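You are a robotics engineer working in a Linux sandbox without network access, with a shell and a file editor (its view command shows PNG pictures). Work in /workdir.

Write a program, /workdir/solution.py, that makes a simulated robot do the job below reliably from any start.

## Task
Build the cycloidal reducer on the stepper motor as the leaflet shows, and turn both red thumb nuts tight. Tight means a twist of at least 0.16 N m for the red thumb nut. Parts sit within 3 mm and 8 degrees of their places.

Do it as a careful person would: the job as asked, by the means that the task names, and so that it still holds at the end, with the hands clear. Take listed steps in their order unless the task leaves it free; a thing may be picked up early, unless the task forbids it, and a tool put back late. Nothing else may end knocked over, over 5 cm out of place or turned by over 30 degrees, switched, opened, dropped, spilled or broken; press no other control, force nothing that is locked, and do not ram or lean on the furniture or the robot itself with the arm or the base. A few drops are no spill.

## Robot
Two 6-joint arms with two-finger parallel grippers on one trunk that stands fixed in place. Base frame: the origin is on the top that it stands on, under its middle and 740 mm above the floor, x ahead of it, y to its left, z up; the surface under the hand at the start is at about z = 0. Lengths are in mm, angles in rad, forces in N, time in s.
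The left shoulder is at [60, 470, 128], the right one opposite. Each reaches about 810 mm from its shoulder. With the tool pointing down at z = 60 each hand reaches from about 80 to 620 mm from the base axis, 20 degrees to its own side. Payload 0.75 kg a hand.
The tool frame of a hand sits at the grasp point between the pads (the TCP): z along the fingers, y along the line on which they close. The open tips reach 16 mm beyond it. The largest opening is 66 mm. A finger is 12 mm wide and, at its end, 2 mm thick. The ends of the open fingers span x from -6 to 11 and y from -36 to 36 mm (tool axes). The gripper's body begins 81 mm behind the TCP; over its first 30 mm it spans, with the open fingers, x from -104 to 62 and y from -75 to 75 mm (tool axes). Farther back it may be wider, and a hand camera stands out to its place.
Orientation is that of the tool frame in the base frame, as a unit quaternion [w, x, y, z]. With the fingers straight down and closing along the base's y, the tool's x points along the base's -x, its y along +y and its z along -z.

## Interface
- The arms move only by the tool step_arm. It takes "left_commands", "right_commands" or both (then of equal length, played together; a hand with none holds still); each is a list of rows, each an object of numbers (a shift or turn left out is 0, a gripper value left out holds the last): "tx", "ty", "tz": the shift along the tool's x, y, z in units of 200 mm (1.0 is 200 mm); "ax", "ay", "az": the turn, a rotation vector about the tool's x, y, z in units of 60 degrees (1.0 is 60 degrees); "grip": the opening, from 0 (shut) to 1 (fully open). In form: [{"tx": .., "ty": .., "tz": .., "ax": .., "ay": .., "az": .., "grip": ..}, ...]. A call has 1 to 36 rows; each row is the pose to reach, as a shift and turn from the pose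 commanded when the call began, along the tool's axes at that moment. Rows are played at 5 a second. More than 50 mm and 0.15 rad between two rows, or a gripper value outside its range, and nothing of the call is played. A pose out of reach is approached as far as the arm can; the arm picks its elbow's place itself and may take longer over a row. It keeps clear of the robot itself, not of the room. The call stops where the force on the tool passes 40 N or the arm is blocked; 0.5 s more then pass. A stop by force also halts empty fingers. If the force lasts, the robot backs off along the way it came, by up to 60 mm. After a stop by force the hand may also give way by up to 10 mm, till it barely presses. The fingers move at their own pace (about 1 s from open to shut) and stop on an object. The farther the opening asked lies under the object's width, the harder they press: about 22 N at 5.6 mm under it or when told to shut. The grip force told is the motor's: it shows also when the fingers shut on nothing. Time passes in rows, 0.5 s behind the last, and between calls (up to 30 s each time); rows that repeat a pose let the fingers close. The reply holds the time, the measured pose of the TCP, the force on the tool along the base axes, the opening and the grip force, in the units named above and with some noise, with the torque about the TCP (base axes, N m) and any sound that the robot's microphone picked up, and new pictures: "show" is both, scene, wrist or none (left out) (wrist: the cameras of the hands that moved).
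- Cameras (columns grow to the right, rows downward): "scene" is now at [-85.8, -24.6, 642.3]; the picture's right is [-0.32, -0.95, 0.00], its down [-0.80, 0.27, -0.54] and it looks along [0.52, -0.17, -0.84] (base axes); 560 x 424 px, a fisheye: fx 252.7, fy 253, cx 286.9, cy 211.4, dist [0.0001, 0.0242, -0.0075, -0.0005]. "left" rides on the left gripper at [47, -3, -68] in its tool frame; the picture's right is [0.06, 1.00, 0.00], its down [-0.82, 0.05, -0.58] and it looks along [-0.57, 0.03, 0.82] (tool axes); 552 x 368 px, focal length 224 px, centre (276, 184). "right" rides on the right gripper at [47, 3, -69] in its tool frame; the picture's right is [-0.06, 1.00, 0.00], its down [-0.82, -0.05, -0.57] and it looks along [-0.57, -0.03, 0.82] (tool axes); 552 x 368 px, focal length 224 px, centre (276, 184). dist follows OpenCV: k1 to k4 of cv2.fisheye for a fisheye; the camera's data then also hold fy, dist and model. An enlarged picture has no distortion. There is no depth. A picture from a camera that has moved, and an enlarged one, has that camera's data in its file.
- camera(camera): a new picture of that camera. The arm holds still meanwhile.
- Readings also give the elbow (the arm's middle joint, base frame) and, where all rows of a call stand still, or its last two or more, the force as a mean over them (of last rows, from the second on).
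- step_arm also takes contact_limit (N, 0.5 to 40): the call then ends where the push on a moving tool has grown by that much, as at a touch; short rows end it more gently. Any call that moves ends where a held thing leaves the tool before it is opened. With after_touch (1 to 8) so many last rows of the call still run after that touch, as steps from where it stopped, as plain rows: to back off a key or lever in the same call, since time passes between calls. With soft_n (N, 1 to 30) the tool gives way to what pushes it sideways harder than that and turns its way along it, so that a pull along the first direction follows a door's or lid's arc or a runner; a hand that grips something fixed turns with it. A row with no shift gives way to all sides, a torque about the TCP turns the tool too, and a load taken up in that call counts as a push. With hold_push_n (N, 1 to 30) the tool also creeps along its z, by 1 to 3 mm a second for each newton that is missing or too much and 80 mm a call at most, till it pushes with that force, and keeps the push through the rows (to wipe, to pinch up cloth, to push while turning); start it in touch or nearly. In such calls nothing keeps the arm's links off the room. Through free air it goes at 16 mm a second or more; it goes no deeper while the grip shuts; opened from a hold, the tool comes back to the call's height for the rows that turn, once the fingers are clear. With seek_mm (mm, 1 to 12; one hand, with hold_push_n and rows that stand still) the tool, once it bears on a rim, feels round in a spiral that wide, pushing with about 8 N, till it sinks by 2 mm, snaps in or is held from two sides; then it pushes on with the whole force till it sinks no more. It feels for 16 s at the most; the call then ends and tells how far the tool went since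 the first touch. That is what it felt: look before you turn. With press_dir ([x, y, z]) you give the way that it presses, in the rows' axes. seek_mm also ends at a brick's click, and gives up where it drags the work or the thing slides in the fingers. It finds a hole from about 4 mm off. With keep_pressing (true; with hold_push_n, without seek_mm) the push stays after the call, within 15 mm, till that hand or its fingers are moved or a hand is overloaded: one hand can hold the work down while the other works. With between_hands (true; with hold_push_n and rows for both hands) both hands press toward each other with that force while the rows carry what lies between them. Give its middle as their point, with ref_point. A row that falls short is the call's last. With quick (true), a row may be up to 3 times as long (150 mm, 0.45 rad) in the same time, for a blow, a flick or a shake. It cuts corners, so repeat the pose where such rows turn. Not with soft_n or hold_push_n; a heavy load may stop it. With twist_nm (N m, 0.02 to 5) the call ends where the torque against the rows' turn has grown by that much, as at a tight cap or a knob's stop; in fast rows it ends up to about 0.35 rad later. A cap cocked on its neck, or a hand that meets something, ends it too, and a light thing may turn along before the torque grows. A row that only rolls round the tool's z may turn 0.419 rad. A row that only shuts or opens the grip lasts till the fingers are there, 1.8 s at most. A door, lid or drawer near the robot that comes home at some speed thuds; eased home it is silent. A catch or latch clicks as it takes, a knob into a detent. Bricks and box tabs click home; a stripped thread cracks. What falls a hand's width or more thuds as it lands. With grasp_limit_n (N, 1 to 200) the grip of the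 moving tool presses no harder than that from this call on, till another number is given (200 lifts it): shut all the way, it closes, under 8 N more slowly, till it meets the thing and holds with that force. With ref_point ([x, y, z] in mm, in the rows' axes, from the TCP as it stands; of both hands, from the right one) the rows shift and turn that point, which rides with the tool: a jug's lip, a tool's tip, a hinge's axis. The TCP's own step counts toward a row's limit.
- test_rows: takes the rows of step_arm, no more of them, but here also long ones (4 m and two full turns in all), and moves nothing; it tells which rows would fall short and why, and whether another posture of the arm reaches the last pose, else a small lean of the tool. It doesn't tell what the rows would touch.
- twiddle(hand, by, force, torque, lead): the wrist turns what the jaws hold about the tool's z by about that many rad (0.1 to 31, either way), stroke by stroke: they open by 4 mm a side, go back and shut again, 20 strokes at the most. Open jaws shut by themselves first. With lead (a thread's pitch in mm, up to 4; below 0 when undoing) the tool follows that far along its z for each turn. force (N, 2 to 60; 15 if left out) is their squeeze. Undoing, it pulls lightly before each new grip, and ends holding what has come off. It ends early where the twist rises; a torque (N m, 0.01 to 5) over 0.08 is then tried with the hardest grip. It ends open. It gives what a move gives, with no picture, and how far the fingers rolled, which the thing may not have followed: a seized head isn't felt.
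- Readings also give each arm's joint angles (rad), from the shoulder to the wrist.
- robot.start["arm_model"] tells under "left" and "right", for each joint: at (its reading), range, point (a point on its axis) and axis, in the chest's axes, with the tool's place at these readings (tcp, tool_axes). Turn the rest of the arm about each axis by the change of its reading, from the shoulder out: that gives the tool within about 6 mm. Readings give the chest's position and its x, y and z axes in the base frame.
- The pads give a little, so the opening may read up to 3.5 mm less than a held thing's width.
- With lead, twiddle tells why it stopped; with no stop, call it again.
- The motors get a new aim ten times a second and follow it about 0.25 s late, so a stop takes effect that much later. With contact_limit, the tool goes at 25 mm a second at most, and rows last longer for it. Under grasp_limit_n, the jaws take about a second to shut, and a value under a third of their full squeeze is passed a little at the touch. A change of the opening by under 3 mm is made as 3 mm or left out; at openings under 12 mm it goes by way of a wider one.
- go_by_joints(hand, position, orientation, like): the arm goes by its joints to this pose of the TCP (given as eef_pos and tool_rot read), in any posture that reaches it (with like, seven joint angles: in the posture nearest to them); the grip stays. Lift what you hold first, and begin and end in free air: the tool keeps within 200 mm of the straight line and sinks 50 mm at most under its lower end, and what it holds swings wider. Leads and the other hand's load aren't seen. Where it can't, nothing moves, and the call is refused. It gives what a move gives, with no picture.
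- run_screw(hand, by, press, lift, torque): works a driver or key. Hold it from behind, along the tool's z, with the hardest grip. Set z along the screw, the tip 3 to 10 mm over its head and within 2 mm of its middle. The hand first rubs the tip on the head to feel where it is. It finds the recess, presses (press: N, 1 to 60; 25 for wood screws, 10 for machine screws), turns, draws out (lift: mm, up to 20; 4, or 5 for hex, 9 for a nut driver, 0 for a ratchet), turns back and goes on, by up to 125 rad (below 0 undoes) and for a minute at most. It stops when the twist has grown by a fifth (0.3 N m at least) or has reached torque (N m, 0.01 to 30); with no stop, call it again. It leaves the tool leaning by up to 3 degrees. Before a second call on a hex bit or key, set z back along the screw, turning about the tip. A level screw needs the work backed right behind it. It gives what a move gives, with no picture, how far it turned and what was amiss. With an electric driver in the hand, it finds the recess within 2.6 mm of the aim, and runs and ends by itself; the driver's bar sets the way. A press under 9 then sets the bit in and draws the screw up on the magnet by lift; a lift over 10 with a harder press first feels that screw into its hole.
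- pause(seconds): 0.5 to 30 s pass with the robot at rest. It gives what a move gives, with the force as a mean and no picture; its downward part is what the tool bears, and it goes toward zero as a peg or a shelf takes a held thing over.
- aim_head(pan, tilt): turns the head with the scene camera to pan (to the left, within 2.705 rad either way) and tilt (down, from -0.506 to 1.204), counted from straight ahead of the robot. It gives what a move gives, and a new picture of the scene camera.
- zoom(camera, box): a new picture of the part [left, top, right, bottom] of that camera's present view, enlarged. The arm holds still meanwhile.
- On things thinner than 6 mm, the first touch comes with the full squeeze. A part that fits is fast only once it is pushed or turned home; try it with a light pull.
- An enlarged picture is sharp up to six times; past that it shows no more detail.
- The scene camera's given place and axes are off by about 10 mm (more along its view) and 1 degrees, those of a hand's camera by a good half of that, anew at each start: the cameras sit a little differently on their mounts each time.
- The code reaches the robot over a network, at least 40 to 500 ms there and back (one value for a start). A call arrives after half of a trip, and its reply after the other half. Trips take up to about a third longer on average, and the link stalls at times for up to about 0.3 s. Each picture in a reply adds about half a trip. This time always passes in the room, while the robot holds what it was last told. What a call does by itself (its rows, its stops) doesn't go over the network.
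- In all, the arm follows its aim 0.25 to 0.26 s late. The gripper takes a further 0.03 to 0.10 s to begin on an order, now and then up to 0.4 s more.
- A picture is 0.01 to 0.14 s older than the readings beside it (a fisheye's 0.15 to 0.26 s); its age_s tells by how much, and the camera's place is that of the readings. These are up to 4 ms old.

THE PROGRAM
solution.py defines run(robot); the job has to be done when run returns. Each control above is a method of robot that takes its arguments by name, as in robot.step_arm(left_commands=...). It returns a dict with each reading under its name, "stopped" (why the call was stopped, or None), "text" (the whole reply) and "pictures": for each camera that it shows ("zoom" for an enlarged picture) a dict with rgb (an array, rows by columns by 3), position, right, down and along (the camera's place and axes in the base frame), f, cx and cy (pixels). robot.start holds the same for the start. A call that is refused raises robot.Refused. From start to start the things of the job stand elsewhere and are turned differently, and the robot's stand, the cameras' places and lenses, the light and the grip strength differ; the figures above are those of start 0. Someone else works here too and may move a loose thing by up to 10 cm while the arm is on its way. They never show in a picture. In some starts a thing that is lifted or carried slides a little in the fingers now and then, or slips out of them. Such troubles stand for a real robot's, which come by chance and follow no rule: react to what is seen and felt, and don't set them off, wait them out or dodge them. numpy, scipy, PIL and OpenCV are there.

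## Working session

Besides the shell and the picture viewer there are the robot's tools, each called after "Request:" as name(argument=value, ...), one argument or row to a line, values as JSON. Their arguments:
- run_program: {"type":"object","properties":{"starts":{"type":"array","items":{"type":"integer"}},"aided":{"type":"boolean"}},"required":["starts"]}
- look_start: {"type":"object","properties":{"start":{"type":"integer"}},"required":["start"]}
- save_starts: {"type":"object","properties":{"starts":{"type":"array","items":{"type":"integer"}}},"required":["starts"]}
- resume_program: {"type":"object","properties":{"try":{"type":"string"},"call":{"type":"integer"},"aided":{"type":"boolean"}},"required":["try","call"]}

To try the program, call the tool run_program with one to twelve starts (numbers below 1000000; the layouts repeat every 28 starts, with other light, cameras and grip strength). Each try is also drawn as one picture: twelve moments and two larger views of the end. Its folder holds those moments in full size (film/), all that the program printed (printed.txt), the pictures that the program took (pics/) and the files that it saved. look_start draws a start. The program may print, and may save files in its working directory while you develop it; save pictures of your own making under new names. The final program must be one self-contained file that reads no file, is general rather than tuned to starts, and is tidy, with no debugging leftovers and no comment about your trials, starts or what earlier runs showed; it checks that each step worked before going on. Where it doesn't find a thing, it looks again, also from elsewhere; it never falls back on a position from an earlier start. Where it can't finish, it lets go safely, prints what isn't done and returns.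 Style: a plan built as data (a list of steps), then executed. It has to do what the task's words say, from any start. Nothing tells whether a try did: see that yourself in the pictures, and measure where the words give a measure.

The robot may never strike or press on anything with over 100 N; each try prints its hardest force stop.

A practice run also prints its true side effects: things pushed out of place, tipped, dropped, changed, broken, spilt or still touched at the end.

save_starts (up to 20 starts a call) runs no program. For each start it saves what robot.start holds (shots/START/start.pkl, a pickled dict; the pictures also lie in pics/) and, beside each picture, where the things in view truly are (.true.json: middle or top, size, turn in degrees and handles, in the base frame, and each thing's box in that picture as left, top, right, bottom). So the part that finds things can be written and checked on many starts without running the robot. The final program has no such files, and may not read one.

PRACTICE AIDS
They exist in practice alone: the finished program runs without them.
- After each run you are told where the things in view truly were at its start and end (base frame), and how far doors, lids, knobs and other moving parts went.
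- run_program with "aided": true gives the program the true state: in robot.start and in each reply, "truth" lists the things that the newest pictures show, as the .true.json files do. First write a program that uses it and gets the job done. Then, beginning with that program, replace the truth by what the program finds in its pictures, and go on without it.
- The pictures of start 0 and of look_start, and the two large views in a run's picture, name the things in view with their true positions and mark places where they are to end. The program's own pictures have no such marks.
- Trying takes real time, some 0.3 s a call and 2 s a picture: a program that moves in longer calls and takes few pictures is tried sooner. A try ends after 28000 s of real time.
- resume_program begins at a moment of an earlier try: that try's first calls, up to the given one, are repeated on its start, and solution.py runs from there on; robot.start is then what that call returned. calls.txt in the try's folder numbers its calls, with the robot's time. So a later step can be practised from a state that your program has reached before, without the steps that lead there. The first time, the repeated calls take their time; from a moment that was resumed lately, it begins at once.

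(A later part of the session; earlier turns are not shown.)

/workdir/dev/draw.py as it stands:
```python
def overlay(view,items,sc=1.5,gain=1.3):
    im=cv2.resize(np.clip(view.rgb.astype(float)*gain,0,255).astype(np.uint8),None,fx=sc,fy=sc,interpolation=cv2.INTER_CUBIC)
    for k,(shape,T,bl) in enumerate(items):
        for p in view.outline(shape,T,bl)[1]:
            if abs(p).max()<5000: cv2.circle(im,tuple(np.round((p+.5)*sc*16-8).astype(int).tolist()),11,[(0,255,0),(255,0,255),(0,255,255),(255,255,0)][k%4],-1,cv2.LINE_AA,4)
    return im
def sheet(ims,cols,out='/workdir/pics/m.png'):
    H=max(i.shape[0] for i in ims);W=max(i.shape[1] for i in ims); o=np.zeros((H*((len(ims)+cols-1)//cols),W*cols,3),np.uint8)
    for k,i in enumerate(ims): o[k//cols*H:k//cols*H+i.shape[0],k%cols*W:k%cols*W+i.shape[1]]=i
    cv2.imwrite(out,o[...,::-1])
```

```bash
cd /workdir && cat src/f_hand.py
```

```text
# ---------------------------------------------------------------- hands

FIT_FLOOR = np.diag(np.square([0.5, 0.5, 0.5, 0.003, 0.003, 0.003]))
PICK_SLACK, RELEASE_SLACK = 14.0, 8.0       # how much wider than a part the fingers open
PAD_MIDDLE, OVERLAP = 2.5, 4.0              # where the pads hold a part: along the tool's x, and behind their tips
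LEVERS = np.array([500, 500, 400, 200, 200, 100])       # mm that the hand moves for a rad of each joint
PITCH, FULL_ROLL, TIGHT = 1.0, 2.75, 0.16   # of the studs; of a stroke, to either side; N m
NUT_GRASP = pose((PAD_MIDDLE, 0, TIP_REACH + 5.5), (np.pi, 0, 0))
FEELERS = ((0, 0), (1.4, 0), (2.0, 0.02), (2.0, -0.02), (2.6, 0.04), (2.6, -0.04), (3.2, 0.065), (3.2, -0.065))


def clasp(kind, T, yaw, lean=0.0):
    """The tool pose that takes a part at pose T, with the fingertips clear of the table."""
    waist = carry(T, (0, 0, kind.hold + OVERLAP))
    waist[2] = max(waist[2], OVERLAP * np.cos(lean) + 5 * abs(np.sin(lean)) + 1.5)
    return downward(waist, yaw) @ pose(turn=(0, -lean, 0)) @ pose((-PAD_MIDDLE, 0, OVERLAP - TIP_REACH))


def off_table(T):
    """Whether the hand keeps off the table at tool pose T; its far parts need more room than the fingertips."""
    points = hand_points(FULL_GAP)
    return (carry(T, points)[:, 2] - 0.06 * (TIP_REACH - points[:, 2])).min() > -0.5


class Hand(Arm):
    """An arm that looks, finds its way over the bench, and handles parts."""

    def __init__(self, robot, side, bench):
        super().__init__(robot, side)
        self.bench, self.taught = bench, False
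        self.rest = downward(self.shoulder * (0, 0.87, 0) + (290, 0, 270), 0)
        self.part, self.grasp = None, None          # what it holds, and that part's pose in the tool's frame

    # -- finding the way

    def reaches(self, T):
        """Whether the arm gets to pose T without reaching closely past the trunk."""
        reach = T[:3, 3] - self.shoulder
        along, aside, _ = rot(-azimuth(reach) * UP) @ -self.shoulder
        return self.posture(T)[1] < 0.1 and (abs(aside) > 150 or np.hypot(*reach[:2]) < along + 45)

    def body(self):
        if self.part is None:
            return hand_points(max(self.opening, self.gap))
        return np.vstack([hand_points(self.part.kind.width), carry(self.grasp, self.part.kind.points)])

    def clear(self, way):
        """Whether the hand keeps its distance on a way through these postures; over the ends less has to do."""
        def probe(q):
            points = carry(self.tool(q), body)
            return points[0, :2], min(self.bench.room(points, self.part), points[:, 2].min())

        body = self.body()
        ends = [probe(self.q), probe(way[-1])]
        for a, b in zip([self.q] + way, way):
            for q in np.linspace(a, b, int(abs(b - a) @ LEVERS / 14) + 2)[1:]:
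                place, room = probe(q)
                needs = [least - 1.5 + 0.15 * max(np.linalg.norm(place - end) - 10, 0) for end, least in ends]
                if room < min(14, *needs):
                    return False
        return True

    def ways(self, T):
        """Ways to pose T, the low and short ones first; the later ones roll the hand at a roomy place."""
        start = self.here()
        yield [self.posture(T)[0]]
        for place in (None, (230, 0), (230, self.shoulder[1] / 3), (280, self.shoulder[1] / 2), self.rest[:2, 3],
                      self.shoulder[:2] * (1, 0.5)):
            for height in (130, 150, 170, 195, 230, 95, 65):
                up, down = ([self.posture(raised(P, rise))[0] for rise in np.linspace(0, max(0, height - P[2, 3]), 4)]
                            for P in (start, T))
                hubs = [np.r_[self.posture(downward((*place, height + 20), 0))[0][:5], end[-1][5]] for end in (up, down)
                        if place is not None]
                yield up[1:] + hubs + down[::-1]

    def travel(self, *poses):
        """Goes as near as it can to the first of these poses to which a way is clear; returns that pose's number."""
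        self.regain_step()
        for number, T in enumerate(poses):
            way = next(filter(self.clear, self.ways(T)), None)
            if way is not None:
                self.follow(way, pace=22.0 if self.part else 35.0)
                return number
        raise Trouble("the %s hand finds no clear way" % self.side)

    def park(self):
        if np.linalg.norm(self.here()[:3, 3] - self.rest[:3, 3]) > 40:
            self.travel(self.rest)

    def settle(self, T, within=1.5):
        """Glides to pose T, again and less fussily while the joints leave the tool too far from it."""
        for slack in (1, 1, 1.2, 1.4, 1.6, 1.8, 2, 2.2, 2.4):
            self.glide(T)
            note('settle', self, slack, within, (inv(T) @ self.here())[:3, 3])
            if np.linalg.norm(self.here()[:3, 3] - T[:3, 3]) < within * slack:
                return
        raise Trouble("the %s hand does not settle" % self.side)

    # -- looking

    def look(self):
        view = View(self.robot.camera(camera=self.side)["pictures"][self.side])
        view.pose = self.eye()
        return view

    def overlook(self, place):
        """Goes to where the camera looks down on this place, from a side picked by chance."""
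        self.opening = FULL_GAP
        poses = [downward((*(place - back * way), 160), azimuth(way))
                 for back in (40, 110, 180) for way in CHANCE.permutation(ring(1, 12))]
        self.travel(*(T for T in poses if self.reaches(T) and self.bench.room(carry(T, self.body())) > 20))

    def closer(self, view, kind, T, margin=4):
        """An enlarged picture of a part at pose T; view is the hand's present picture."""
        most = np.clip(kind.shape.finest * (inv(view.pose) @ T)[2, 3] / view.f, 1, 6)
        box = view.box(kind.envelope(T, margin), 1.5, most)
        if most < 1.7 or min(box[2] - box[0], box[3] - box[1]) < 40 or box[3] - box[1] > 0.7 * view.size[1]:
            return view
        zoom = View(self.robot.zoom(camera=self.side, box=box)["pictures"]["zoom"])
        zoom.pose = view.pose @ inv(view.given) @ zoom.given
        return zoom

    def blockers(self, view, shape, T, subject=None):
        """What may hide a shape at pose T: everything but the subject itself."""
        camera, tool = inv(view.pose), self.here()
        if self.part:
            self.part.pose = tool @ self.grasp
        gap = self.part.kind.width if self.part else self.gap
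        blockers = [(hull, camera @ tool, 1.0) for hull in finger_hulls(gap)]
        blockers += [(part.kind.shape, camera @ part.pose, 1.0) for part in self.bench.parts
                     if part is not subject and np.linalg.norm(part.pose[:3, 3] - T[:3, 3]) < 110]
        return blockers + [(MOTOR, camera @ self.bench.motor, 0.5)] * (shape is not MOTOR)

    def measure(self, view, shape, T, subject=None, **search):
        """The fit of a shape near pose T."""
        return view.search(shape, inv(view.pose) @ T, self.blockers(view, shape, T, subject), **search)

    def rummage(self, view, kind, starts, subject=None):
        """The best fit of a part from any of these rough poses."""
        seen = [inv(view.pose) @ T for T in starts]
        middle = view.project(carry(seen[0], kind.middle))
        patch = max(self.bench.patches(view, kind), default=None,
                    key=lambda pixels: (1 / (10 + np.square(pixels - middle).sum(1))).sum())
        return view.rummage(kind.shape, seen, self.blockers(view, kind.shape, starts[0], subject), patch)

    def make_out(self, view, kind, point):
        """The pose of a fallen part on the line of sight to this point, on the table or the motor, or None."""
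        def on_line(T, level):
            place = view.ground(pixel, level + carry(T, kind.middle)[2])
            return pose((*place[:2], level)) @ T

        pixel, attitudes = view.project(carry(inv(view.pose), point)), kind.attitudes()
        levels = [0] + [level for level in PLATE_HEIGHT + np.arange(2, 52, 12)
                        if np.linalg.norm((on_line(attitudes[0], level) - self.bench.motor)[:2, 3]) < 75]
        zoom = self.closer(view, kind, on_line(attitudes[0], levels[-1]), kind.radius)
        fit = max((self.rummage(zoom, kind, [on_line(T, level) for T in attitudes]) for level in levels), key=Fit.worth)
        note('madeout', self, fit, zoom, kind.shape, zoom.pose @ fit.T)
        return zoom.pose @ fit.T if fit.share > 0.65 and fit.hits > 100 else None

    def seek(self, kind):
        """Adds the unknown parts of this kind that the hand's picture shows, as they lie."""
        bench, view = self.bench, self.look()
        points = [place + kind.middle for place in bench.spot(view, kind)]
        if kind is COVERS:
            points = [carry(bench.find_cover(view)[1], kind.middle), carry(bench.motor, (0, 0, STUD_TOP))]
        for point in points:
            T = self.make_out(view, kind, point) if kind in bench.missing() else None
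            if T is not None and all(np.linalg.norm(part.middle() - carry(T, kind.middle)) > kind.radius
                                     for part in bench.parts if part.kind is kind):
                upright = slant(T) * kind.radius < 3 and T[2, 3] < 12
                bench.parts.append(Part(kind, standing(T)) if upright else Part(kind, T, DOUBTFUL))
                note('found', self, kind.name, carry(T, kind.middle), 'slant %.0f' % np.degrees(slant(T)))
                note('world')

    def sight_fingers(self):
        """Learns from the fingertips how the camera sits on the hand; tells whether it made them out."""
        fit = self.look().search(fingertips(self.gap), inv(self.mount()), far=(22, 22, 26),
                                 spread=(9, 9, 9, 0.012, 0.012, 0.012), tries=6)
        note('fingers', self, fit)
        return fit.share > 0.8 and self.learn(lambda errors: vector(inv(fit.T) @ inv(self.mount(errors))),
                                              4 * fit.covariance + FIT_FLOOR / 4)

    def sight_motor(self, view, far=6.0):
        """Learns from the motor where the hand truly is, and returns the motor's pose as seen from there."""
        motor = self.bench.motor
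        fit = self.measure(view, MOTOR, motor, far=(far, far, 0.7 * far), tries=3 if far < 20 else 5,
                           spread=(far, far, far, far / 400, far / 400, far / 400))
        note('motor', self, fit, view, MOTOR, motor)
        if fit.share < 0.5 or fit.hits < 40 or not self.learn(
                lambda errors: vector(inv(fit.T) @ inv(self.tool(self.q, errors) @ self.mount(errors)) @ motor),
                6 * fit.covariance + FIT_FLOOR):
            raise Trouble("the %s hand cannot make out the motor" % self.side)
        view.pose = self.eye()
        return view.pose @ fit.T

    def sight_part(self, part, far, turn_known=True):
        """Measures a part that stands on the table, which also tells how high the hand is."""
        kind, view = part.kind, self.look()
        turns = (0,) if turn_known or not kind.period else np.arange(0, kind.period, 0.08)
        for zoomed in (False, True):
            view = self.closer(view, kind, part.pose) if zoomed else view
            fit = self.measure(view, kind.shape, part.pose, part, far=(2, 2, 3) if zoomed else (far, far, 3),
                               turns=turns, spread=(5, 5, 3, 0.005, 0.005, 0.05))
            note('part', self, fit, view, kind.shape, part.pose)
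            if fit.share < 0.5:
                self.bench.forget(part)
                raise Trouble("the %s is not where it was" % kind.name)
            if zoomed:
                in_camera = inv(self.eye()) @ view.pose
                self.learn(lambda errors: (self.tool(self.q, errors) @ self.mount(errors) @ in_camera @ fit.T)[2, 3:],
                           np.eye(1) * (4 * fit.covariance[2, 2] + 1.5 ** 2))
                view.pose = self.eye() @ in_camera
            level = 0.7 * (view.pose @ fit.T)[2, 3] if zoomed else 0
            middle = view.ground(view.project(carry(fit.T, kind.middle)), level + kind.height / 2)
            part.pose = pose(middle - kind.middle, (0, 0, heading(view.pose @ fit.T)))

    def sight_fallen(self, part):
        """Measures a part that may lie anyhow."""
        view = self.closer(self.look(), part.kind, part.pose, 10)
        turns = [pose(part.middle(), turn) @ pose(-part.middle())
                 for turn in np.vstack([0 * UP, np.eye(3), -np.eye(3)]) * 0.1]
        fit = self.rummage(view, part.kind, [turn @ part.pose for turn in turns], part)
        note('fallen', self, fit, view, part.kind.shape, part.pose)
        if fit.share < 0.6:
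            raise Trouble("the %s does not lie as it seemed to" % part.kind.name)
        part.pose = view.pose @ fit.T

    def sight_pins(self, part):
        """Looks under the flange's plate from the side, to tell how its pins stand."""
        body, options = hand_points(FULL_GAP), []
        for yaw in np.arange(16) * TURN / 16:
            T = downward(part.pose[:3, 3] + 10 * UP, yaw) @ pose(turn=(0, -0.6, 0)) @ pose((0, 0, -115))
            sight = np.linspace(part.middle(), carry(T, self.mount()[:3, 3]), 10)
            if self.reaches(T) and self.bench.room(carry(T, body)) > 16:
                options.append((min(self.bench.room(sight, part), 25) - 2 * abs(self.posture(T)[0] - self.q).sum(), T))
        self.opening = FULL_GAP
        self.travel(*(T for _, T in sorted(options, key=lambda option: -option[0])))
        self.sight_part(part, 14.0, turn_known=False)

    def holds(self):
        return self.part is not None and self.opening == 0 and self.gap > 0.75 * self.part.kind.width

    def sight_load(self, view):
        """Measures how the part lies in the fingers, between which it may have slid or swivelled."""
        kind = self.part.kind
        if not self.holds():
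            raise Trouble("the %s is not in the %s hand" % (kind.name, self.side))
        spread = (2, 2, 2, 0.03, 0.03, 1e-4 if kind is FLANGES else 0.03)
        held = self.here() @ self.grasp
        zoom = self.closer(view, kind, held)
        fit = self.measure(zoom, kind.shape, held, self.part, far=(4, 4, 4), spread=spread)
        note('load', self, fit, zoom, kind.shape, held)
        if fit.share < 0.65:
            tips = pose((PAD_MIDDLE, 0, TIP_REACH))
            swivels = [self.here() @ tips @ pose(turn=(0, angle, 0)) @ inv(tips) @ self.grasp
                       for angle in span(0.72, 0.12)]
            held = view.pose @ max((self.measure(view, kind.shape, T, self.part, far=(8, 8, 10), spread=spread, tries=2)
                                    for T in swivels), key=Fit.worth).T
            zoom = self.closer(view, kind, held)
            fit = self.measure(zoom, kind.shape, held, self.part, far=(2, 2, 3), spread=spread)
            note('load', self, fit, zoom, kind.shape, held)
        if fit.share < 0.5:
            raise Trouble("the %s cannot be made out in the %s hand" % (kind.name, self.side))
        self.grasp = inv(self.here()) @ zoom.pose @ fit.T

    # -- handling

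    def pick(self, part, yaw, lean):
        """Takes a part and lifts it; a lobed one is tried from three sides if the fingers miss its hub's flats."""
        def sight(far, turn_known):
            return self.sight_part(part, far, turn_known) if loose else self.sight_fallen(part)

        kind, loose = part.kind, part.stage == LOOSE
        if loose and kind is FLANGES:
            self.sight_pins(part)
        self.opening = kind.width + PICK_SLACK
        above = kind.height - kind.hold
        self.travel(raised(clasp(kind, part.pose, yaw, lean), above + 28))
        sight(14.0, kind is FLANGES)
        self.settle(raised(clasp(kind, part.pose, kind.square(part.pose, yaw), lean), above + 6), 2.5)
        sight(4.0, True)
        yaw = kind.square(part.pose, yaw)
        for turn in (0, TURN / 24, -TURN / 24) if loose and kind in (DISCS, FLANGES) and not lean else (0,):
            T = clasp(kind, part.pose, yaw + turn, lean)
            if turn:
                if self.gap < 0.935 * kind.width:
                    break
                self.grip(kind.width + RELEASE_SLACK)
            self.settle(T)
            self.grip(0)
            grasp = inv(self.here()) @ part.pose
            grasp[1, 3] -= carry(grasp, (0, 0, kind.hold))[1]
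            note('grasp', self, grasp[:3, 3])
        self.part, self.grasp = part, grasp
        self.glide(raised(self.here(), 42 if part.pose[2, 3] > PLATE_HEIGHT - 10 else 20))
        self.sight_load(self.look())

    def release(self, slack=RELEASE_SLACK):
        """Opens the fingers and lifts them off the part."""
        part, kind = self.part, self.part.kind
        part.pose = self.here() @ self.grasp
        self.part = None
        self.grip(kind.width + slack)
        self.glide(raised(self.here(), kind.height - kind.hold + 16), learn=False)

    def set_down(self, poses):
        """Leaves the held part on the table in the first of these poses to which a way is clear."""
        part = self.part
        T = poses[self.travel(*(raised(T, 15) @ inv(self.grasp) for T in poses))]
        sure = False
        with suppress(Trouble):
            self.sight_load(self.look())
            sure = slant(T) < 0.05
        self.settle(raised(T, 4) @ inv(self.grasp), 2.5)
        self.glide(raised(T, -2) @ inv(self.grasp), learn=False)
        note('down', self, self.foot(T), slant(T))
        self.release(PICK_SLACK)
        part.pose, part.stage = standing(part.pose), part.stage if sure else DOUBTFUL

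    def foot(self, frame):
        """Where the held part's foot is in this frame."""
        return (inv(frame) @ self.here() @ self.grasp)[:3, 3]

    def sight_both(self, far=3.0):
        """Measures the held part and the motor in one picture; returns the motor's pose."""
        view = self.look()
        motor = self.sight_motor(view, far)
        self.sight_load(view)
        return motor

    def feel(self, place, sink, feelers):
        """Sets the held part's foot lightly on this place and feels round until it sinks in."""
        roll = self.q[5]
        for index, (radius, turn) in enumerate(feelers):
            circle = place + np.c_[ring(radius, 9), np.zeros(9)]
            targets = [*circle, circle[0], place] if radius else [place]
            self.steer(self.grasp[:3, 3], targets, [roll + turn] * len(targets), 3.5 + 0.4 * index)
            note('feel', self, index, self.foot(pose(place)))
            if self.foot(pose(place))[2] < -sink:
                return True
        return False

    def seat(self, goal, gates, outward):
        """Lowers the held part to its pose on the motor, and leaves it pushed outward by so much.

        gates are the poses in which it meets a guide.
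        """
        def hover(T, height):
            return motor @ raised(T, height) @ inv(self.grasp)

        motor, kind = self.bench.motor, self.part.kind
        self.travel(hover(gates[0], 14))
        motor = self.sight_both(6.0)
        for patience in (4, 4, 6, 4, 8, 8):
            self.settle(hover(gates[0], 4), 2.0)
            motor = self.sight_both()
            for gate in gates:
                if gate is not gates[0] and self.foot(motor @ gate)[2] > 5:
                    self.glide(hover(gate, 3), learn=False)
                note('gate', self, self.foot(motor @ gate), np.degrees(rotvec(inv(motor @ gate) @ self.here() @ self.grasp)))
                sink = min(2.2, gate[2, 3] - goal[2, 3] - 0.6)
                entered = self.foot(motor @ gate)[2] <= -sink
                if not (entered or self.feel((motor @ gate)[:3, 3], sink, FEELERS[:patience])):
                    break
            else:
                if self.foot(motor @ goal)[2] > 1:
                    turn = heading(inv(motor @ goal) @ self.here() @ self.grasp)
                    self.glide(hover(goal @ spin(turn), -1), learn=False)
                if outward:
                    place = carry(motor, goal[:3, 3] + outward * unit(goal[:3, 3]))
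                    self.steer(self.grasp[:3, 3], [place], [self.q[5]])
            motor = self.sight_both()
            foot = self.foot(motor @ goal)
            note('seat', self, foot)
            if np.hypot(*foot[:2]) < 2 and foot[2] < min(3, (gates[0][2, 3] - goal[2, 3]) / 5):
                return motor
            self.glide(raised(self.here(), 6 - self.foot(motor @ gates[0])[2]), learn=False)
            motor = self.sight_both()
        raise Trouble("the %s does not go on" % kind.name)

    def roll_to(self, roll, place):
        """Lets go of the nut at this place, lifts the fingers, rolls them and lowers them round it again."""
        self.grip(NUTS.width + RELEASE_SLACK)
        self.grasp = NUT_GRASP
        rolls = np.linspace(self.q[5], roll, int(abs(roll - self.q[5]) / 0.36) + 2)
        self.steer(self.grasp[:3, 3], [place + 7 * UP] * len(rolls), rolls, learn=True)
        for tolerance in (1.5, 1.5, 1.8, 2.2, 2.8):
            self.steer(self.grasp[:3, 3], [place], [roll], learn=True)
            note('regrip', self, self.foot(pose(place)))
            if np.linalg.norm(self.foot(pose(place))) < tolerance:
                return
        raise Trouble("the %s hand does not settle round the nut" % self.side)

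    def creep(self, place, count):
        """Rolls on in small steps, and yields the twist that the wrist reads after each."""
        for _ in range(count):
            self.steer(self.grasp[:3, 3], [place], [self.q[5] + 0.045])
            note('twist', self, '%.2f %.2f' % (self.twist, self.q[5]))
            yield self.twist

    def tighten(self, place):
        """Turns the nut with three grips spread over one flat; returns the best twist beyond the wrist's friction."""
        start = np.clip(self.q[5], -2.0, 1.5)
        self.roll_to(start - 0.3, place)
        friction, twists, best = np.mean(list(self.creep(place, 6))), [0, 0], 0
        for roll in start + np.arange(3) * TURN / 24:
            self.roll_to(roll, place)
            self.grip(0)
            for twist in self.creep(place, 5):
                twists.append(twist - friction)
                best = max(best, np.mean(twists[-3:]))
                if best > 1.6 * TIGHT:
                    return best
        return best

    def stroke(self, place, bottom):
        """Rolls the held nut on from this place till the wrist's range ends or the nut resists.

        Returns its new place, and whether it resisted.
        """
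        for _ in range(30):
            if not self.holds():
                raise Trouble("the nut has left the %s hand" % self.side)
            near, gap = place[2] < bottom + 0.8, self.gap
            rolls = np.linspace(self.q[5], min(self.q[5] + (0.25 if near else 0.7), FULL_ROLL), 3)[1:]
            place = place - (rolls[-1] - self.q[5]) * PITCH / TURN * UP
            self.steer(self.grasp[:3, 3], [place] * 2, rolls, 0.7)
            pushed = np.hypot(*self.foot(pose(place))[:2]) > 2.8
            resists = self.twist > 0.25 or (near and (pushed or abs(self.gap - gap) > 0.45))
            note('stroke', self, '%.2f %.2f left %.2f' % (self.twist, self.q[5], place[2] - bottom), self.foot(pose(place)))
            if resists or pushed or self.q[5] > FULL_ROLL - 0.1:
                break
        return place, resists

    def run_down(self, place, bottom):
        """Turns the nut at this place down its stud to the height bottom, and tight; returns the best twist."""
        twists = [0]
        for _ in range(25):
            resists = twists[-1] > 0.6 * TIGHT
            if not resists:
                self.roll_to(-FULL_ROLL, place)
                self.grip(0)
                place, resists = self.stroke(place, bottom)
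            if resists:
                twists.append(self.tighten(place))
                note('round', self, twists[-1])
            if twists[-1] > 1.5 * TIGHT or sum(twist > 0.6 * TIGHT for twist in twists) == 3 or place[2] < bottom - 1.5:
                break
        return max(twists)

    def inspect(self, part, goal, far=3.0):
        """Measures how a part sits near pose goal on the motor.

        Returns the motor's pose as seen from here and the part's pose on it, which is None if it is not there.
        """
        kind, view = part.kind, self.look()
        motor = self.sight_motor(view)
        view = self.closer(view, kind, motor @ goal)
        fit = self.measure(view, kind.shape, motor @ goal, part, far=(far, far, far + 2),
                           spread=(2, 2, 3, 0.02, 0.02, 1e-4 if kind is FLANGES else 0.05))
        note('check', self, fit, view, kind.shape, motor @ goal)
        return motor, inv(motor) @ view.pose @ fit.T if fit.share > 0.5 else None

    def confirm(self, part, goal, slack):
        """Makes sure, if need be by a second look from higher up, that a part sits at most slack above pose goal."""
        for rise in (0, 20):
            if rise:
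                self.glide(raised(self.here(), rise))
            lies = self.inspect(part, goal)[1]
            miss = None if lies is None else vector(inv(goal) @ lies)
            if lies is not None and np.hypot(*miss[:2]) < 2.5 and miss[2] < slack and np.linalg.norm(miss[3:]) < 0.12:
                return lies
        raise Trouble("the %s is not in its place" % part.kind.name)
```

```bash
cd /workdir && cat src/a_geom.py src/b_shapes.py src/h_plan.py dev/sim.py; ls runs/040_start17; cat runs/040_start17/printed.txt
```

```text
"""Builds the cycloidal reducer on the stepper motor and turns both thumb nuts tight.

The head camera finds the parts.  Everything fine is measured by fitting the parts' edges in the
picture of the working hand, because the arms' own readings are off by millimetres and degrees.
Poses are 4x4 matrices; lengths are in mm, angles in rad.
"""
from collections import namedtuple
from contextlib import suppress
from functools import lru_cache
from itertools import islice

import cv2
import numpy as np
from scipy.spatial import ConvexHull
from scipy.spatial.transform import Rotation

TURN = 2 * np.pi
UP = np.array([0.0, 0.0, 1.0])
CHANCE = np.random.default_rng(0)       # varies an attempt that has to be repeated


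class Trouble(Exception):
    """An attempt did not work; another one may."""


# ---------------------------------------------------------------- poses

def rot(vector):
    return cv2.Rodrigues(np.asarray(vector, float))[0]


def rotvec(matrix):
    return Rotation.from_matrix(matrix[:3, :3]).as_rotvec()


def pose(place=(0, 0, 0), turn=(0, 0, 0)):
    """A pose from a place and a rotation matrix or vector."""
    out = np.eye(4)
    out[:3, :3] = turn if np.ndim(turn) == 2 else rot(turn)
    out[:3, 3] = place
    return out


def vector(T):
    return np.r_[T[:3, 3], rotvec(T)]


def spin(angle):
    return pose(turn=(0, 0, angle))


def raised(T, height):
    return pose((0, 0, height)) @ T


def inv(T):
    return pose(-T[:3, :3].T @ T[:3, 3], T[:3, :3].T)


def carry(T, points):
    return np.asarray(points, float) @ T[:3, :3].T + T[:3, 3]


def unit(v):
    return v / (np.linalg.norm(v, axis=-1, keepdims=True) + 1e-12)


def wrap(angle, period=TURN):
    return (angle + period / 2) % period - period / 2


def azimuth(v):
    return np.arctan2(v[1], v[0])


def heading(T):
    return azimuth(T[:, 0])


def swing(a, b):
    """The shortest rotation that takes direction a to direction b."""
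    axis = np.cross(a, b) + (1e-9, 0, 0)
    return rot(unit(axis) * np.arctan2(np.linalg.norm(axis), np.dot(a, b)))


def slant(T):
    return np.arccos(np.clip(T[2, 2], -1, 1))


def standing(T):
    """Pose T set upright on the table."""
    return pose(T[:3, 3] * (1, 1, 0), (0, 0, heading(T)))


def ring(radius, count):
    angles = np.arange(count) * TURN / count
    return radius * np.c_[np.cos(angles), np.sin(angles)]


def grid(*axes):
    return np.stack(np.meshgrid(*axes, indexing="ij"), -1).reshape(-1, len(axes)).astype(float)


def span(half, step):
    count = int(round(half / step))
    return np.arange(-count, count + 1) * step


def downward(place, yaw):
    """The tool pose with the fingers straight down and the hand camera looking towards yaw."""
    return pose(place, rot((0, 0, yaw)) @ np.diag([-1.0, 1.0, -1.0]))


# ---------------------------------------------------------------- shapes

class Shape:
    """A part made of upright pieces.

    rods: (x, y, foot z, top z, foot radius, top radius); rims: (x, y, z, radius) circles that show;
    slabs: (outline, foot z, top z); lines: (from, to) marks.  pitch is the spacing of edge points, and
    finest the number of pixels a mm beyond which the real part shows detail that the shape lacks.
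    """

    def __init__(self, rods=(), rims=(), slabs=(), lines=(), pitch=1.5, finest=20.0, clear=False, outline_only=False):
        self.rods, self.slabs, self.pitch, self.finest = list(rods), list(slabs), pitch, finest
        self.clear, self.outline_only = clear, outline_only
        self.fixed = []
        for x, y, z, radius in rims:
            arc = ring(radius, max(10, int(TURN * radius / pitch)))
            self.fixed.append((np.c_[arc + (x, y), np.full(len(arc), z)],
                               np.c_[-arc[:, 1], arc[:, 0], np.zeros(len(arc))]))
        for a, b in np.asarray(lines, float):
            points = np.linspace(a, b, int(np.linalg.norm(b - a) / pitch) + 3)[1:-1]
            self.fixed.append((points, np.tile(b - a, (len(points), 1))))
        faces = [np.c_[outline, np.full(len(outline), z)] for outline, *levels in slabs for z in levels]
        self.corners = np.vstack([points for points, _ in self.fixed] + faces)
        self.stencils = []
        for outline, _, _ in self.slabs:
            stencil = np.zeros((800, 800), np.uint8)
            cv2.fillPoly(stencil, [np.round(outline * 5 + 400).astype(np.int32)], 1)
            self.stencils.append((cv2.distanceTransform(1 - stencil, cv2.DIST_L2, 3)
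                                  - cv2.distanceTransform(stencil, cv2.DIST_L2, 3)) / 5)

    def edges(self, eye):
        """Points and directions of the edges that an eye at this place sees."""
        pieces = list(self.fixed)
        for x, y, z0, z1, r0, r1 in self.rods:
            towards = eye[:2] - (x, y)
            taper = (r1 - r0) / (z1 - z0)
            cosine = (r0 + taper * (eye[2] - z0)) / (np.hypot(*towards) + 1e-9)
            count = int((z1 - z0) / self.pitch)
            if abs(cosine) < 0.9 and count > 1:
                part = (np.arange(count) + 0.5) / count
                for side in (1, -1):
                    angle = np.arctan2(towards[1], towards[0]) + side * np.arccos(cosine)
                    out = np.array([np.cos(angle), np.sin(angle)])
                    pieces.append((np.c_[(x, y) + (r0 + (r1 - r0) * part)[:, None] * out, z0 + (z1 - z0) * part],
                                   np.tile([*(taper * out), 1], (count, 1))))
        for outline, z0, z1 in self.slabs:
            along = np.roll(outline, -1, 0) - outline
            middle = outline + along / 2
            near = ((eye[:2] - middle) * np.c_[along[:, 1], -along[:, 0]]).sum(1) > 0
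            for z, keep in ((z0, near), (z1, ~near | (not self.outline_only))):
                pieces.append((np.c_[middle[keep], np.full(keep.sum(), z)], np.c_[along[keep], np.zeros(keep.sum())]))
        points, directions = (np.vstack(column) for column in zip(*pieces))
        seen = ~self.hides(points, eye, -0.08)
        return points[seen], unit(directions[seen])

    def hides(self, points, eye, margin):
        """Which of the points this shape, grown by margin, hides from the eye."""
        ray = eye - points + 1e-9
        hidden = np.zeros(len(points), bool)
        for x, y, z0, z1, r0, r1 in self.rods:
            enter, leave = np.sort([(z - points[:, 2]) / ray[:, 2] for z in (z0 - margin, z1 + margin)], 0).clip(0, 1)
            off = points[:, :2] - (x, y)
            t = np.clip(-(off * ray[:, :2]).sum(1) / ((ray[:, :2] ** 2).sum(1) + 1e-9), enter, leave)
            radius = np.interp(points[:, 2] + t * ray[:, 2], (z0, z1), (r0, r1))
            hidden |= (leave > enter) & (np.linalg.norm(off + t[:, None] * ray[:, :2], axis=1) < radius + margin)
        for (_, z0, z1), stencil in zip(self.slabs, self.stencils):
            for z in () if self.clear else (z0 + 0.1, (z0 + z1) / 2, z1 - 0.1):
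                t = (z - points[:, 2]) / ray[:, 2]
                cell = np.clip(np.round((points[:, :2] + t[:, None] * ray[:, :2]) * 5 + 400), 0, 799).astype(int)
                hidden |= (t > 0) & (stencil[cell[:, 1], cell[:, 0]] < (margin if margin > 0 else -0.3))
        return hidden


class Hull:
    """A convex body."""

    def __init__(self, corners):
        self.planes = ConvexHull(corners).equations

    def hides(self, points, eye, margin):
        depth = points @ self.planes[:, :3].T + self.planes[:, 3] - margin
        rate = (eye - points) @ self.planes[:, :3].T + 1e-9
        t = -depth / rate
        return np.where(rate < 0, t, 0).max(1).clip(0) < np.where(rate > 0, t, 1).min(1).clip(None, 1)


def eared_outline(radius):
    """The outline of the motor's plate and of the cover: a circle with two ears on the y axis."""
    angles = np.linspace(0, 1.04, 25)
    quarter = [radius * np.c_[np.cos(angles), np.sin(angles)]]
    for corner, count in (((12.77, 61.04), 11), ((6.9, 66.81), 4), ((0, 66.81), 3)):
        quarter.append(np.linspace(quarter[-1][-1], corner, count + 1)[1:])
    quarter = np.vstack(quarter)
    half = np.vstack([quarter[:-1], quarter[:0:-1] * (-1, 1)])
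    return np.vstack([half, -half])


def lobed_outline():
    """The disc's cycloid, with a lobe on the x axis."""
    t = np.arange(144) * TURN / 144
    path = PIN_CIRCLE * np.exp(1j * t) + CAM_OFFSET * np.exp(7j * t)
    normal = PIN_CIRCLE * np.exp(1j * t) + 7 * CAM_OFFSET * np.exp(7j * t)
    edge = path - 7.0 * normal / abs(normal)
    return np.c_[edge.real, edge.imag]


# The motor's frame has its origin on the shaft, in the plate's top face, and its x axis through pin 0.
PLATE_HEIGHT = 60.0
PIN_CIRCLE, CAM_OFFSET = 38.0, 3.0
PINS = ring(PIN_CIRCLE, 7)
POSTS = np.array([[0.0, 56.0], [0.0, -56.0]])
HOLES = ring(21.0, 6)
PIN_TOP, CAM_TOP, SHAFT_TOP, POST_TOP, STUD_TOP = 17.9, 19.0, 33.9, 25.9, 37.9

MOTOR = Shape(
    rods=[rod for x, y in PINS for rod in ((x, y, 0, 16.2, 3, 3), (x, y, 16.2, PIN_TOP, 3, 2.06))]
    + [rod for x, y in POSTS for rod in ((x, y, 0, POST_TOP, 6, 6), (x, y, POST_TOP, 36, 2.92, 2.92),
                                         (x, y, 36, STUD_TOP, 2.92, 1.94))]
    + [(CAM_OFFSET, 0, 0, 17.55, 8, 8), (CAM_OFFSET, 0, 17.55, CAM_TOP, 8, 7.27),
       (0, 0, CAM_TOP, 32, 4, 4), (0, 0, 32, SHAFT_TOP, 4, 3.05)],
    rims=[rim for x, y in PINS for rim in ((x, y, 0, 3), (x, y, PIN_TOP, 2.06))]
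    + [rim for x, y in POSTS for rim in ((x, y, 0, 6), (x, y, POST_TOP, 6), (x, y, STUD_TOP, 1.94))]
    + [(CAM_OFFSET, 0, 0, 8), (CAM_OFFSET, 0, CAM_TOP, 7.27), (0, 0, SHAFT_TOP, 3.05)],
    slabs=[(eared_outline(48.74), -5.58, -0.65)], outline_only=True)
ROLLER = Shape(rods=[(0, 0, 0.3, 15.7, 6.45, 6.45)], pitch=0.5,
               rims=[(0, 0, z, r) for z in (0.3, 15.7) for r in (6.45, 3.6)])
NUT = Shape(rods=[(0, 0, 0, 4, 7.85, 10), (0, 0, 4, 13, 10.75, 10.75)], pitch=0.6, finest=3.0,
            rims=[(0, 0, 0, 3.3), (0, 0, 0, 7.85), (0, 0, 4, 10.75), (0, 0, 13, 10.75), (0, 0, 13, 3.3)])
DISC = Shape(rods=[(0, 0, 9.8, 20, 13, 13)], slabs=[(lobed_outline(), 0, 9.8)],
             rims=[(0, 0, 20, 13), (0, 0, 20, 8.64)] + [(x, y, 9.8, 6.93) for x, y in HOLES])
FLANGE = Shape(rods=[(0, 0, 17, 22, 27, 27), (0, 0, 22, 47, 12, 12)] + [(x, y, 0, 17, 3.2, 3.2) for x, y in HOLES],
               rims=[(0, 0, 17, 27), (0, 0, 22, 27), (0, 0, 22, 12), (0, 0, 47, 12), (0, 0, 47, 4.73), (0, 0, 17, 4.73)]
               + [(x, y, 0, 3.2) for x, y in HOLES], pitch=1.0)
COVER = Shape(rods=[(0, 0, 4, 15.75, 18.7, 18.7)], slabs=[(eared_outline(47), 0, 4)], clear=True, pitch=1.0,
              rims=[(0, 0, 4, 18.7), (0, 0, 15.75, 18.7), (0, 0, 15.75, 12.7)] + [(x, y, 4, 3.8) for x, y in POSTS])

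# The leaflet's frame has its origin in the middle of its lower edge; z runs up the sheet, which leans back.
SHEET_LEAN, SHEET_HALF, SHEET_TOP = 0.5, 210.0, 300.0
SHEET = Shape(lines=[((0, -SHEET_HALF, z), (0, SHEET_HALF, z)) for z in (0, 10, 141)]
              + [((0, y, 10), (0, y, 271)) for y in (-SHEET_HALF, -200, -100, 0, 100, 200, SHEET_HALF)], pitch=6)

# The tool's frame has its z axis along the fingers; their tips are TIP_REACH beyond its origin.
TIP_REACH, TIP_MIDDLE = 16.0, 3.3


def fingertips(gap):
    """The edges of the fingertips that stand out in the hand's picture, in the tool's frame."""
    outer, near, far = np.array([[4.81, 2.64, 0], [4.81, -0.1, 0], [-4.81, -0.1, 0]]) + (TIP_MIDDLE, gap / 2, TIP_REACH)
    lines = np.array([(outer, outer + (6.15, 13.14, -30)), (near, far), (far, far + (-10.59, 3.03, -30))])
    return Shape(lines=np.vstack([lines, lines * (1, -1, 1)]), pitch=1.0)


def finger_corners(gap, heights):
    """Points round one finger at these heights above its tip."""
    h, along, across = grid(heights, np.linspace(0, 1, 5), (0, 1)).T
    back = np.interp(h, (0, 70, 86), (-4.8, -31, -31))
    front = np.interp(h, (0, 48, 60, 86), (4.8, 14.7, 25, 25))
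    inner, outer = np.interp(h, (0, 30, 86), (0, 3, 3)), np.interp(h, (0, 48, 86), (2.6, 23.6, 24.5))
    return np.c_[TIP_MIDDLE + back + (front - back) * along, gap / 2 + inner + (outer - inner) * across, TIP_REACH - h]


def finger_hulls(gap):
    pieces = [finger_corners(gap, heights) for heights in ((0, 30, 48), (48, 60, 70, 76))]
    return [Hull(corners * (1, side, 1)) for corners in pieces for side in (1, -1)]


@lru_cache
def hand_points(gap):
    """Points on the fingers, their rail, the cameras and the wrist."""
    finger = finger_corners(gap, np.r_[0:40:4, 40:86:9])
    boxes = [grid(np.linspace(*xs, nx), np.linspace(-y, y, ny), TIP_REACH - np.array(heights))
             for xs, nx, y, ny, heights in (((-36, 35), 6, 79, 12, (84, 122)), ((35, 68), 3, 14, 3, (80, 112)),
                                            ((-116, -36), 7, 26, 4, (105, 158)), ((-42, 42), 3, 42, 3, (170, 235)))]
    return np.vstack([finger, finger * (1, -1, 1), *boxes])


# ---------------------------------------------------------------- the plan

# A step's action is repeated while something is left of it.  It brings parts of one kind to a stage, at these places
# on the motor.  gates: the heights of a part's foot at which it meets a guide, each with the kind of part that the
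# guide belongs to; outward: how far a part with play is pushed away from the shaft.
Step = namedtuple("Step", "text action left kind stage places gates outward", defaults=[None, None, (), (), 0.0])

PLAN = [
    Step("find the motor, the leaflet and the parts", Job.get_bearings, Job.lost),
    Step("let both hands learn where they truly are", Job.teach, Job.untaught),
    Step("slide the seven rollers onto the pins", Job.fit, Job.vacant, ROLLERS, FITTED,
         [pose((*pin, 0)) for pin in PINS], [(PIN_TOP, None)], 1.5),
    Step("set the lobed disc on the cam", Job.fit, Job.vacant, DISCS, FITTED,
         [pose((CAM_OFFSET, 0, 0), (0, 0, TURN / 12))], [(SHAFT_TOP, None), (CAM_TOP, None), (16, None)]),
    Step("set the output flange's pins into the disc", Job.fit, Job.vacant, FLANGES, FITTED,
         [pose((0, 0, 3), (0, 0, TURN / 12))], [(17, None), (9.8, DISCS)]),
    Step("lay the cover over the flange and the studs", Job.fit, Job.vacant, COVERS, FITTED,
         [pose((0, 0, 26))], [(50, FLANGES), (46, FLANGES), (STUD_TOP, None)]),
    Step("start both red thumb nuts on the studs", Job.fit, Job.vacant, NUTS, FITTED,
         [pose((*post, STUD_TOP - 1.4)) for post in POSTS], [(STUD_TOP, None)]),
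    Step("turn both red thumb nuts tight", Job.tighten, Job.vacant, NUTS, TIGHTENED,
         [pose((*post, 30)) for post in POSTS]),
]


def run(robot):
    left = Job(robot).carry_out(PLAN)
    for step in left:
        print("Not done: %s." % step.text)
    if not left:
        print("The reducer is built, and both nuts are tight.")
# kinematic dry run of the planner on random layouts:  sim.py first count
exec(open('/workdir/dev/lib.py').read())
import traceback
START=pickle.load(open(glob.glob('/workdir/runs/016_*/log.pkl')[0],'rb'))[1][0][2]
EV=[]
def note(tag,hand=None,*a):
    if tag=='relay': EV.append('~%s%s(%d,%d)l%.2f>(%d,%d)'%(hand.side[0],a[0][:3],*a[1],a[3],*a[4]))
class R: start=START; Refused=KeyError
def follow(self,corners,pace=0,learn=0): self.q=np.array(corners[-1]); self.gap=self.opening if self.opening else self.gap
Arm.follow=follow; Arm.regain_step=lambda s:None
def grip(self,o): self.opening=o; self.gap=o or 20
Arm.grip=grip
Hand.look=lambda s:None; Hand.sight_part=lambda *a,**k:None; Hand.sight_load=lambda *a:None
Hand.sight_motor=lambda s,*a:s.bench.motor; Hand.feel=lambda s,place,sink,f:(s.steer(s.grasp[:3,3],[place],[s.q[5]],3),True)[1]
Hand.run_down=lambda *a:0.3; Hand.stroke=lambda *a:0; Hand.closer=lambda s,*a:type('V',(),dict(pose=np.eye(4)))
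Hand.measure=lambda s,v,sh,T,*a,**k:Fit(T,1,100,np.eye(6))
def layout(seed):
    r=np.random.default_rng(seed); job=Job(R); b=job.bench
    mx,my=r.choice([280,330]),r.choice([-80,-30,20]); b.motor=pose((mx,my,60)); b.border=np.array([0,my+320.+r.uniform(0,10)])
    b.sheet=pose((mx+r.uniform(170,220),r.uniform(-60,60),0),(0,0,r.uniform(-.09,.09)))@pose(turn=(0,SHEET_LEAN,0))
    for kind in KINDS[::-1]:
        for _ in range(kind.count):
            while 1:
                T=pose((r.uniform(60,480),r.uniform(-360,325),0),(0,0,r.uniform(0,7) if kind.period else 0)); p=T[:3,3]; pts=carry(T,kind.points)
                d=min(np.hypot(p[0]-60,p[1]-s*470) for s in(1,-1))
                if 172<d<600 and np.hypot(*p[:2])>130 and b.room(pts)>18 and b.beyond_line(pts).max()<-15 and carry(inv(b.sheet),pts)[:,0].max()<-25: break
            b.parts.append(Part(kind,T))
    for h in job.hands: h.q=h.posture(h.rest)[0]; h.gap=66
    return job
if __name__=='__main__':
  for seed in range(int(sys.argv[1]),int(sys.argv[1])+int(sys.argv[2])):
    job=layout(seed); EV.clear(); t=time.time(); res='ok'
    try:
        for step in PLAN[2:]:
            for _ in range(30):
                if not job.vacant(step): break
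                try: step.action(job,step); job.troubles=0
                except Trouble as e:
                    job.troubles+=1; EV.append('!'+str(e)); res='ok!'
                    if job.troubles==5: raise
                    job.let_go()
            else: raise Trouble('loop')
        job.take_turn(None)
    except Trouble as e: res='FAIL %s %s @%s'%(e,[p.pose[:2,3].round().tolist() for p in job.bench.having(step.kind,0,1)],[f.name for f in traceback.extract_tb(e.__traceback__)][1:])
    if res!='ok' or time.time()-t>40 or len(sys.argv)>3: print(seed,job.bench.motor[:2,3],res,'%.0fs'%(time.time()-t),' '.join(EV),flush=True)
    else: print(seed,'ok%d'%len(EV),end='; ',flush=True)
calls.txt
film
film.png
pics
printed.txt
solution.py
Trouble while trying to slide the seven rollers onto the pins: the left arm was stopped on its way.
Trouble while trying to slide the seven rollers onto the pins: the right arm was stopped on its way.
Trouble while trying to slide the seven rollers onto the pins: no roller can be reached.
Trouble while trying to slide the seven rollers onto the pins: no roller can be reached.
Trouble while trying to slide the seven rollers onto the pins: no roller can be reached.
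Trouble while trying to slide the seven rollers onto the pins: no roller can be reached.
Trouble while trying to slide the seven rollers onto the pins: no roller can be reached.
Trouble while trying to slide the seven rollers onto the pins: no roller can be reached.
Not done: slide the seven rollers onto the pins.
Not done: set the lobed disc on the cam.
Not done: set the output flange's pins into the disc.
Not done: lay the cover over the flange and the studs.
Not done: start both red thumb nuts on the studs.
Not done: turn both red thumb nuts tight.
```

```bash
cd /workdir && ls shots | tr '\n' ' '; ls runs/040_start17/pics | tr '\n' ' ' | head -c 3000; echo; cat dev/lib.py; cat showtruth.py; cat dev/calls.py
```

```text
0 1 10 11 12 13 2 3 4 5 6 7 8 9 000_left.json 000_left.png 000_right.json 000_right.png 000_scene.json 000_scene.png 003_scene.json 003_scene.png 004_zoom.json 004_zoom.png 005_zoom.json 005_zoom.png 006_zoom.json 006_zoom.png 007_zoom.json 007_zoom.png 008_zoom.json 008_zoom.png 010_left.json 010_left.png 013_left.json 013_left.png 015_left.json 015_left.png 020_left.json 020_left.png 023_left.json 023_left.png 026_right.json 026_right.png 029_right.json 029_right.png 031_right.json 031_right.png 036_right.json 036_right.png 039_right.json 039_right.png 043_left.json 043_left.png 044_zoom.json 044_zoom.png 047_left.json 047_left.png 048_zoom.json 048_zoom.png 054_left.json 054_left.png 055_zoom.json 055_zoom.png 059_left.json 059_left.png 060_zoom.json 060_zoom.png 062_left.json 062_left.png 063_zoom.json 063_zoom.png 069_left.json 069_left.png 070_zoom.json 070_zoom.png 073_left.json 073_left.png 074_zoom.json 074_zoom.png 079_right.json 079_right.png 080_zoom.json 080_zoom.png 083_right.json 083_right.png 084_zoom.json 084_zoom.png 089_right.json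 089_right.png 090_zoom.json 090_zoom.png 093_right.json 093_right.png 094_zoom.json 094_zoom.png 096_right.json 096_right.png 097_zoom.json 097_zoom.png 102_right.json 102_right.png 103_zoom.json 103_zoom.png 106_right.json 106_right.png 107_zoom.json 107_zoom.png 112_right.json 112_right.png 113_zoom.json 113_zoom.png 115_right.json 115_right.png 116_zoom.json 116_zoom.png 121_right.json 121_right.png 122_zoom.json 122_zoom.png 124_right.json 124_right.png 125_zoom.json 125_zoom.png 130_right.json 130_right.png 131_zoom.json 131_zoom.png 137_right.json 137_right.png 138_zoom.json 138_zoom.png 141_right.json 141_right.png 142_zoom.json 142_zoom.png 147_left.json 147_left.png 148_zoom.json 148_zoom.png 151_left.json 151_left.png 152_zoom.json 152_zoom.png 156_left.json 156_left.png 157_zoom.json 157_zoom.png 161_left.json 161_left.png 162_zoom.json 162_zoom.png 166_left.json 166_left.png 167_zoom.json 167_zoom.png 173_left.json 173_left.png 174_zoom.json 174_zoom.png 177_left.json 177_left.png 178_zoom.json 178_zoom.png 182_left.json 182_left.png 183_zoom.json 183_zoom.png 185_left.json 185_left.png 186_zoom.json 186_zoom.png 190_left.json 190_left.png 191_zoom.json 191_zoom.png 194_left.json 194_left.png 195_zoom.json 195_zoom.png 202_left.json 202_left.png 203_zoom.json 203_zoom.png 205_left.json 205_left.png 207_zoom.json 207_zoom.png 214_left.json 214_left.png 215_zoom.json 215_zoom.png 218_left.json 218_left.png 219_zoom.json 219_zoom.png 221_left.json 221_left.png 222_zoom.json 222_zoom.png 227_left.json 227_left.png 228_zoom.json 228_zoom.png 232_left.json 232_left.png 233_zoom.json 233_zoom.png 236_left.json 236_left.png 237_zoom.json 237_zoom.png 240_left.json 240_left.png 241_zoom.json 241_zoom.png 245_left.json 245_left.png 246_zoom.json 246_zoom.png 254_left.json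 254_left.png 255_zoom.json 255_zoom.png 263_scene.json 263_scene.png 264_zoom.json 264_zoom.png 265_zoom.json 265_zoom.png 268_left.json 268_left.png 269_zoom.js
import glob,pickle,sys,json,time
for _f in sorted(glob.glob('/workdir/src/*.py')): exec(compile(open(_f).read(),_f,'exec'))
np.set_printoptions(precision=2,suppress=True,linewidth=200)
exec(open('/workdir/dev/draw.py').read())
def loadpic(path):
    d=json.load(open(path[:-4]+'.json')); d['rgb']=cv2.imread(path)[...,::-1].copy(); return d
import json,sys,glob
for s in sys.argv[1:]:
    seen={}
    for f in glob.glob(f'shots/{s}/pics/*.true.json'):
        d=json.load(open(f))
        for t in d['things']:
            seen[(t['name'],tuple(t['centre']))]=t
        for k in d:
            if k not in('things','time_s'): print(k,d[k])
    print('start',s)
    for k in sorted(seen):
        t=seen[k]
        print('  ',{a:b for a,b in t.items() if a!='box'})
# calls.py FOLDER first last side : joints, commands and readings of calls
import sys,pickle,numpy as np
np.set_printoptions(precision=3,suppress=True,linewidth=220)
exec(open('/workdir/dev/lib.py').read())
np.set_printoptions(precision=3,suppress=True,linewidth=220)
F,L=pickle.load(open('/workdir/runs/%s/log.pkl'%sys.argv[1],'rb')); s=sys.argv[4]
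for n in range(int(sys.argv[2]),int(sys.argv[3])+1):
    name,kw,r=L[n]
    if s+'_eef_pos' not in r: print(n,name); continue
    rows=kw.get(s+'_commands',[])
    print(n,name[:4],len(rows),'t%.1f'%r['t'],np.array(r[s+'_joint angles'])[JOINTS],r[s+'_eef_pos'],'F',r[s+'_force'],'M',r[s+'_wrist_torque'],'gap',r[s+'_finger_gap'])
    if len(sys.argv)>5:
        for w in rows: print('     ',np.array([w[k] for k in('tx','ty','tz')])*200,np.array([w[k] for k in('ax','ay','az')])*np.pi/3,round(w['grip']*66,1))
```

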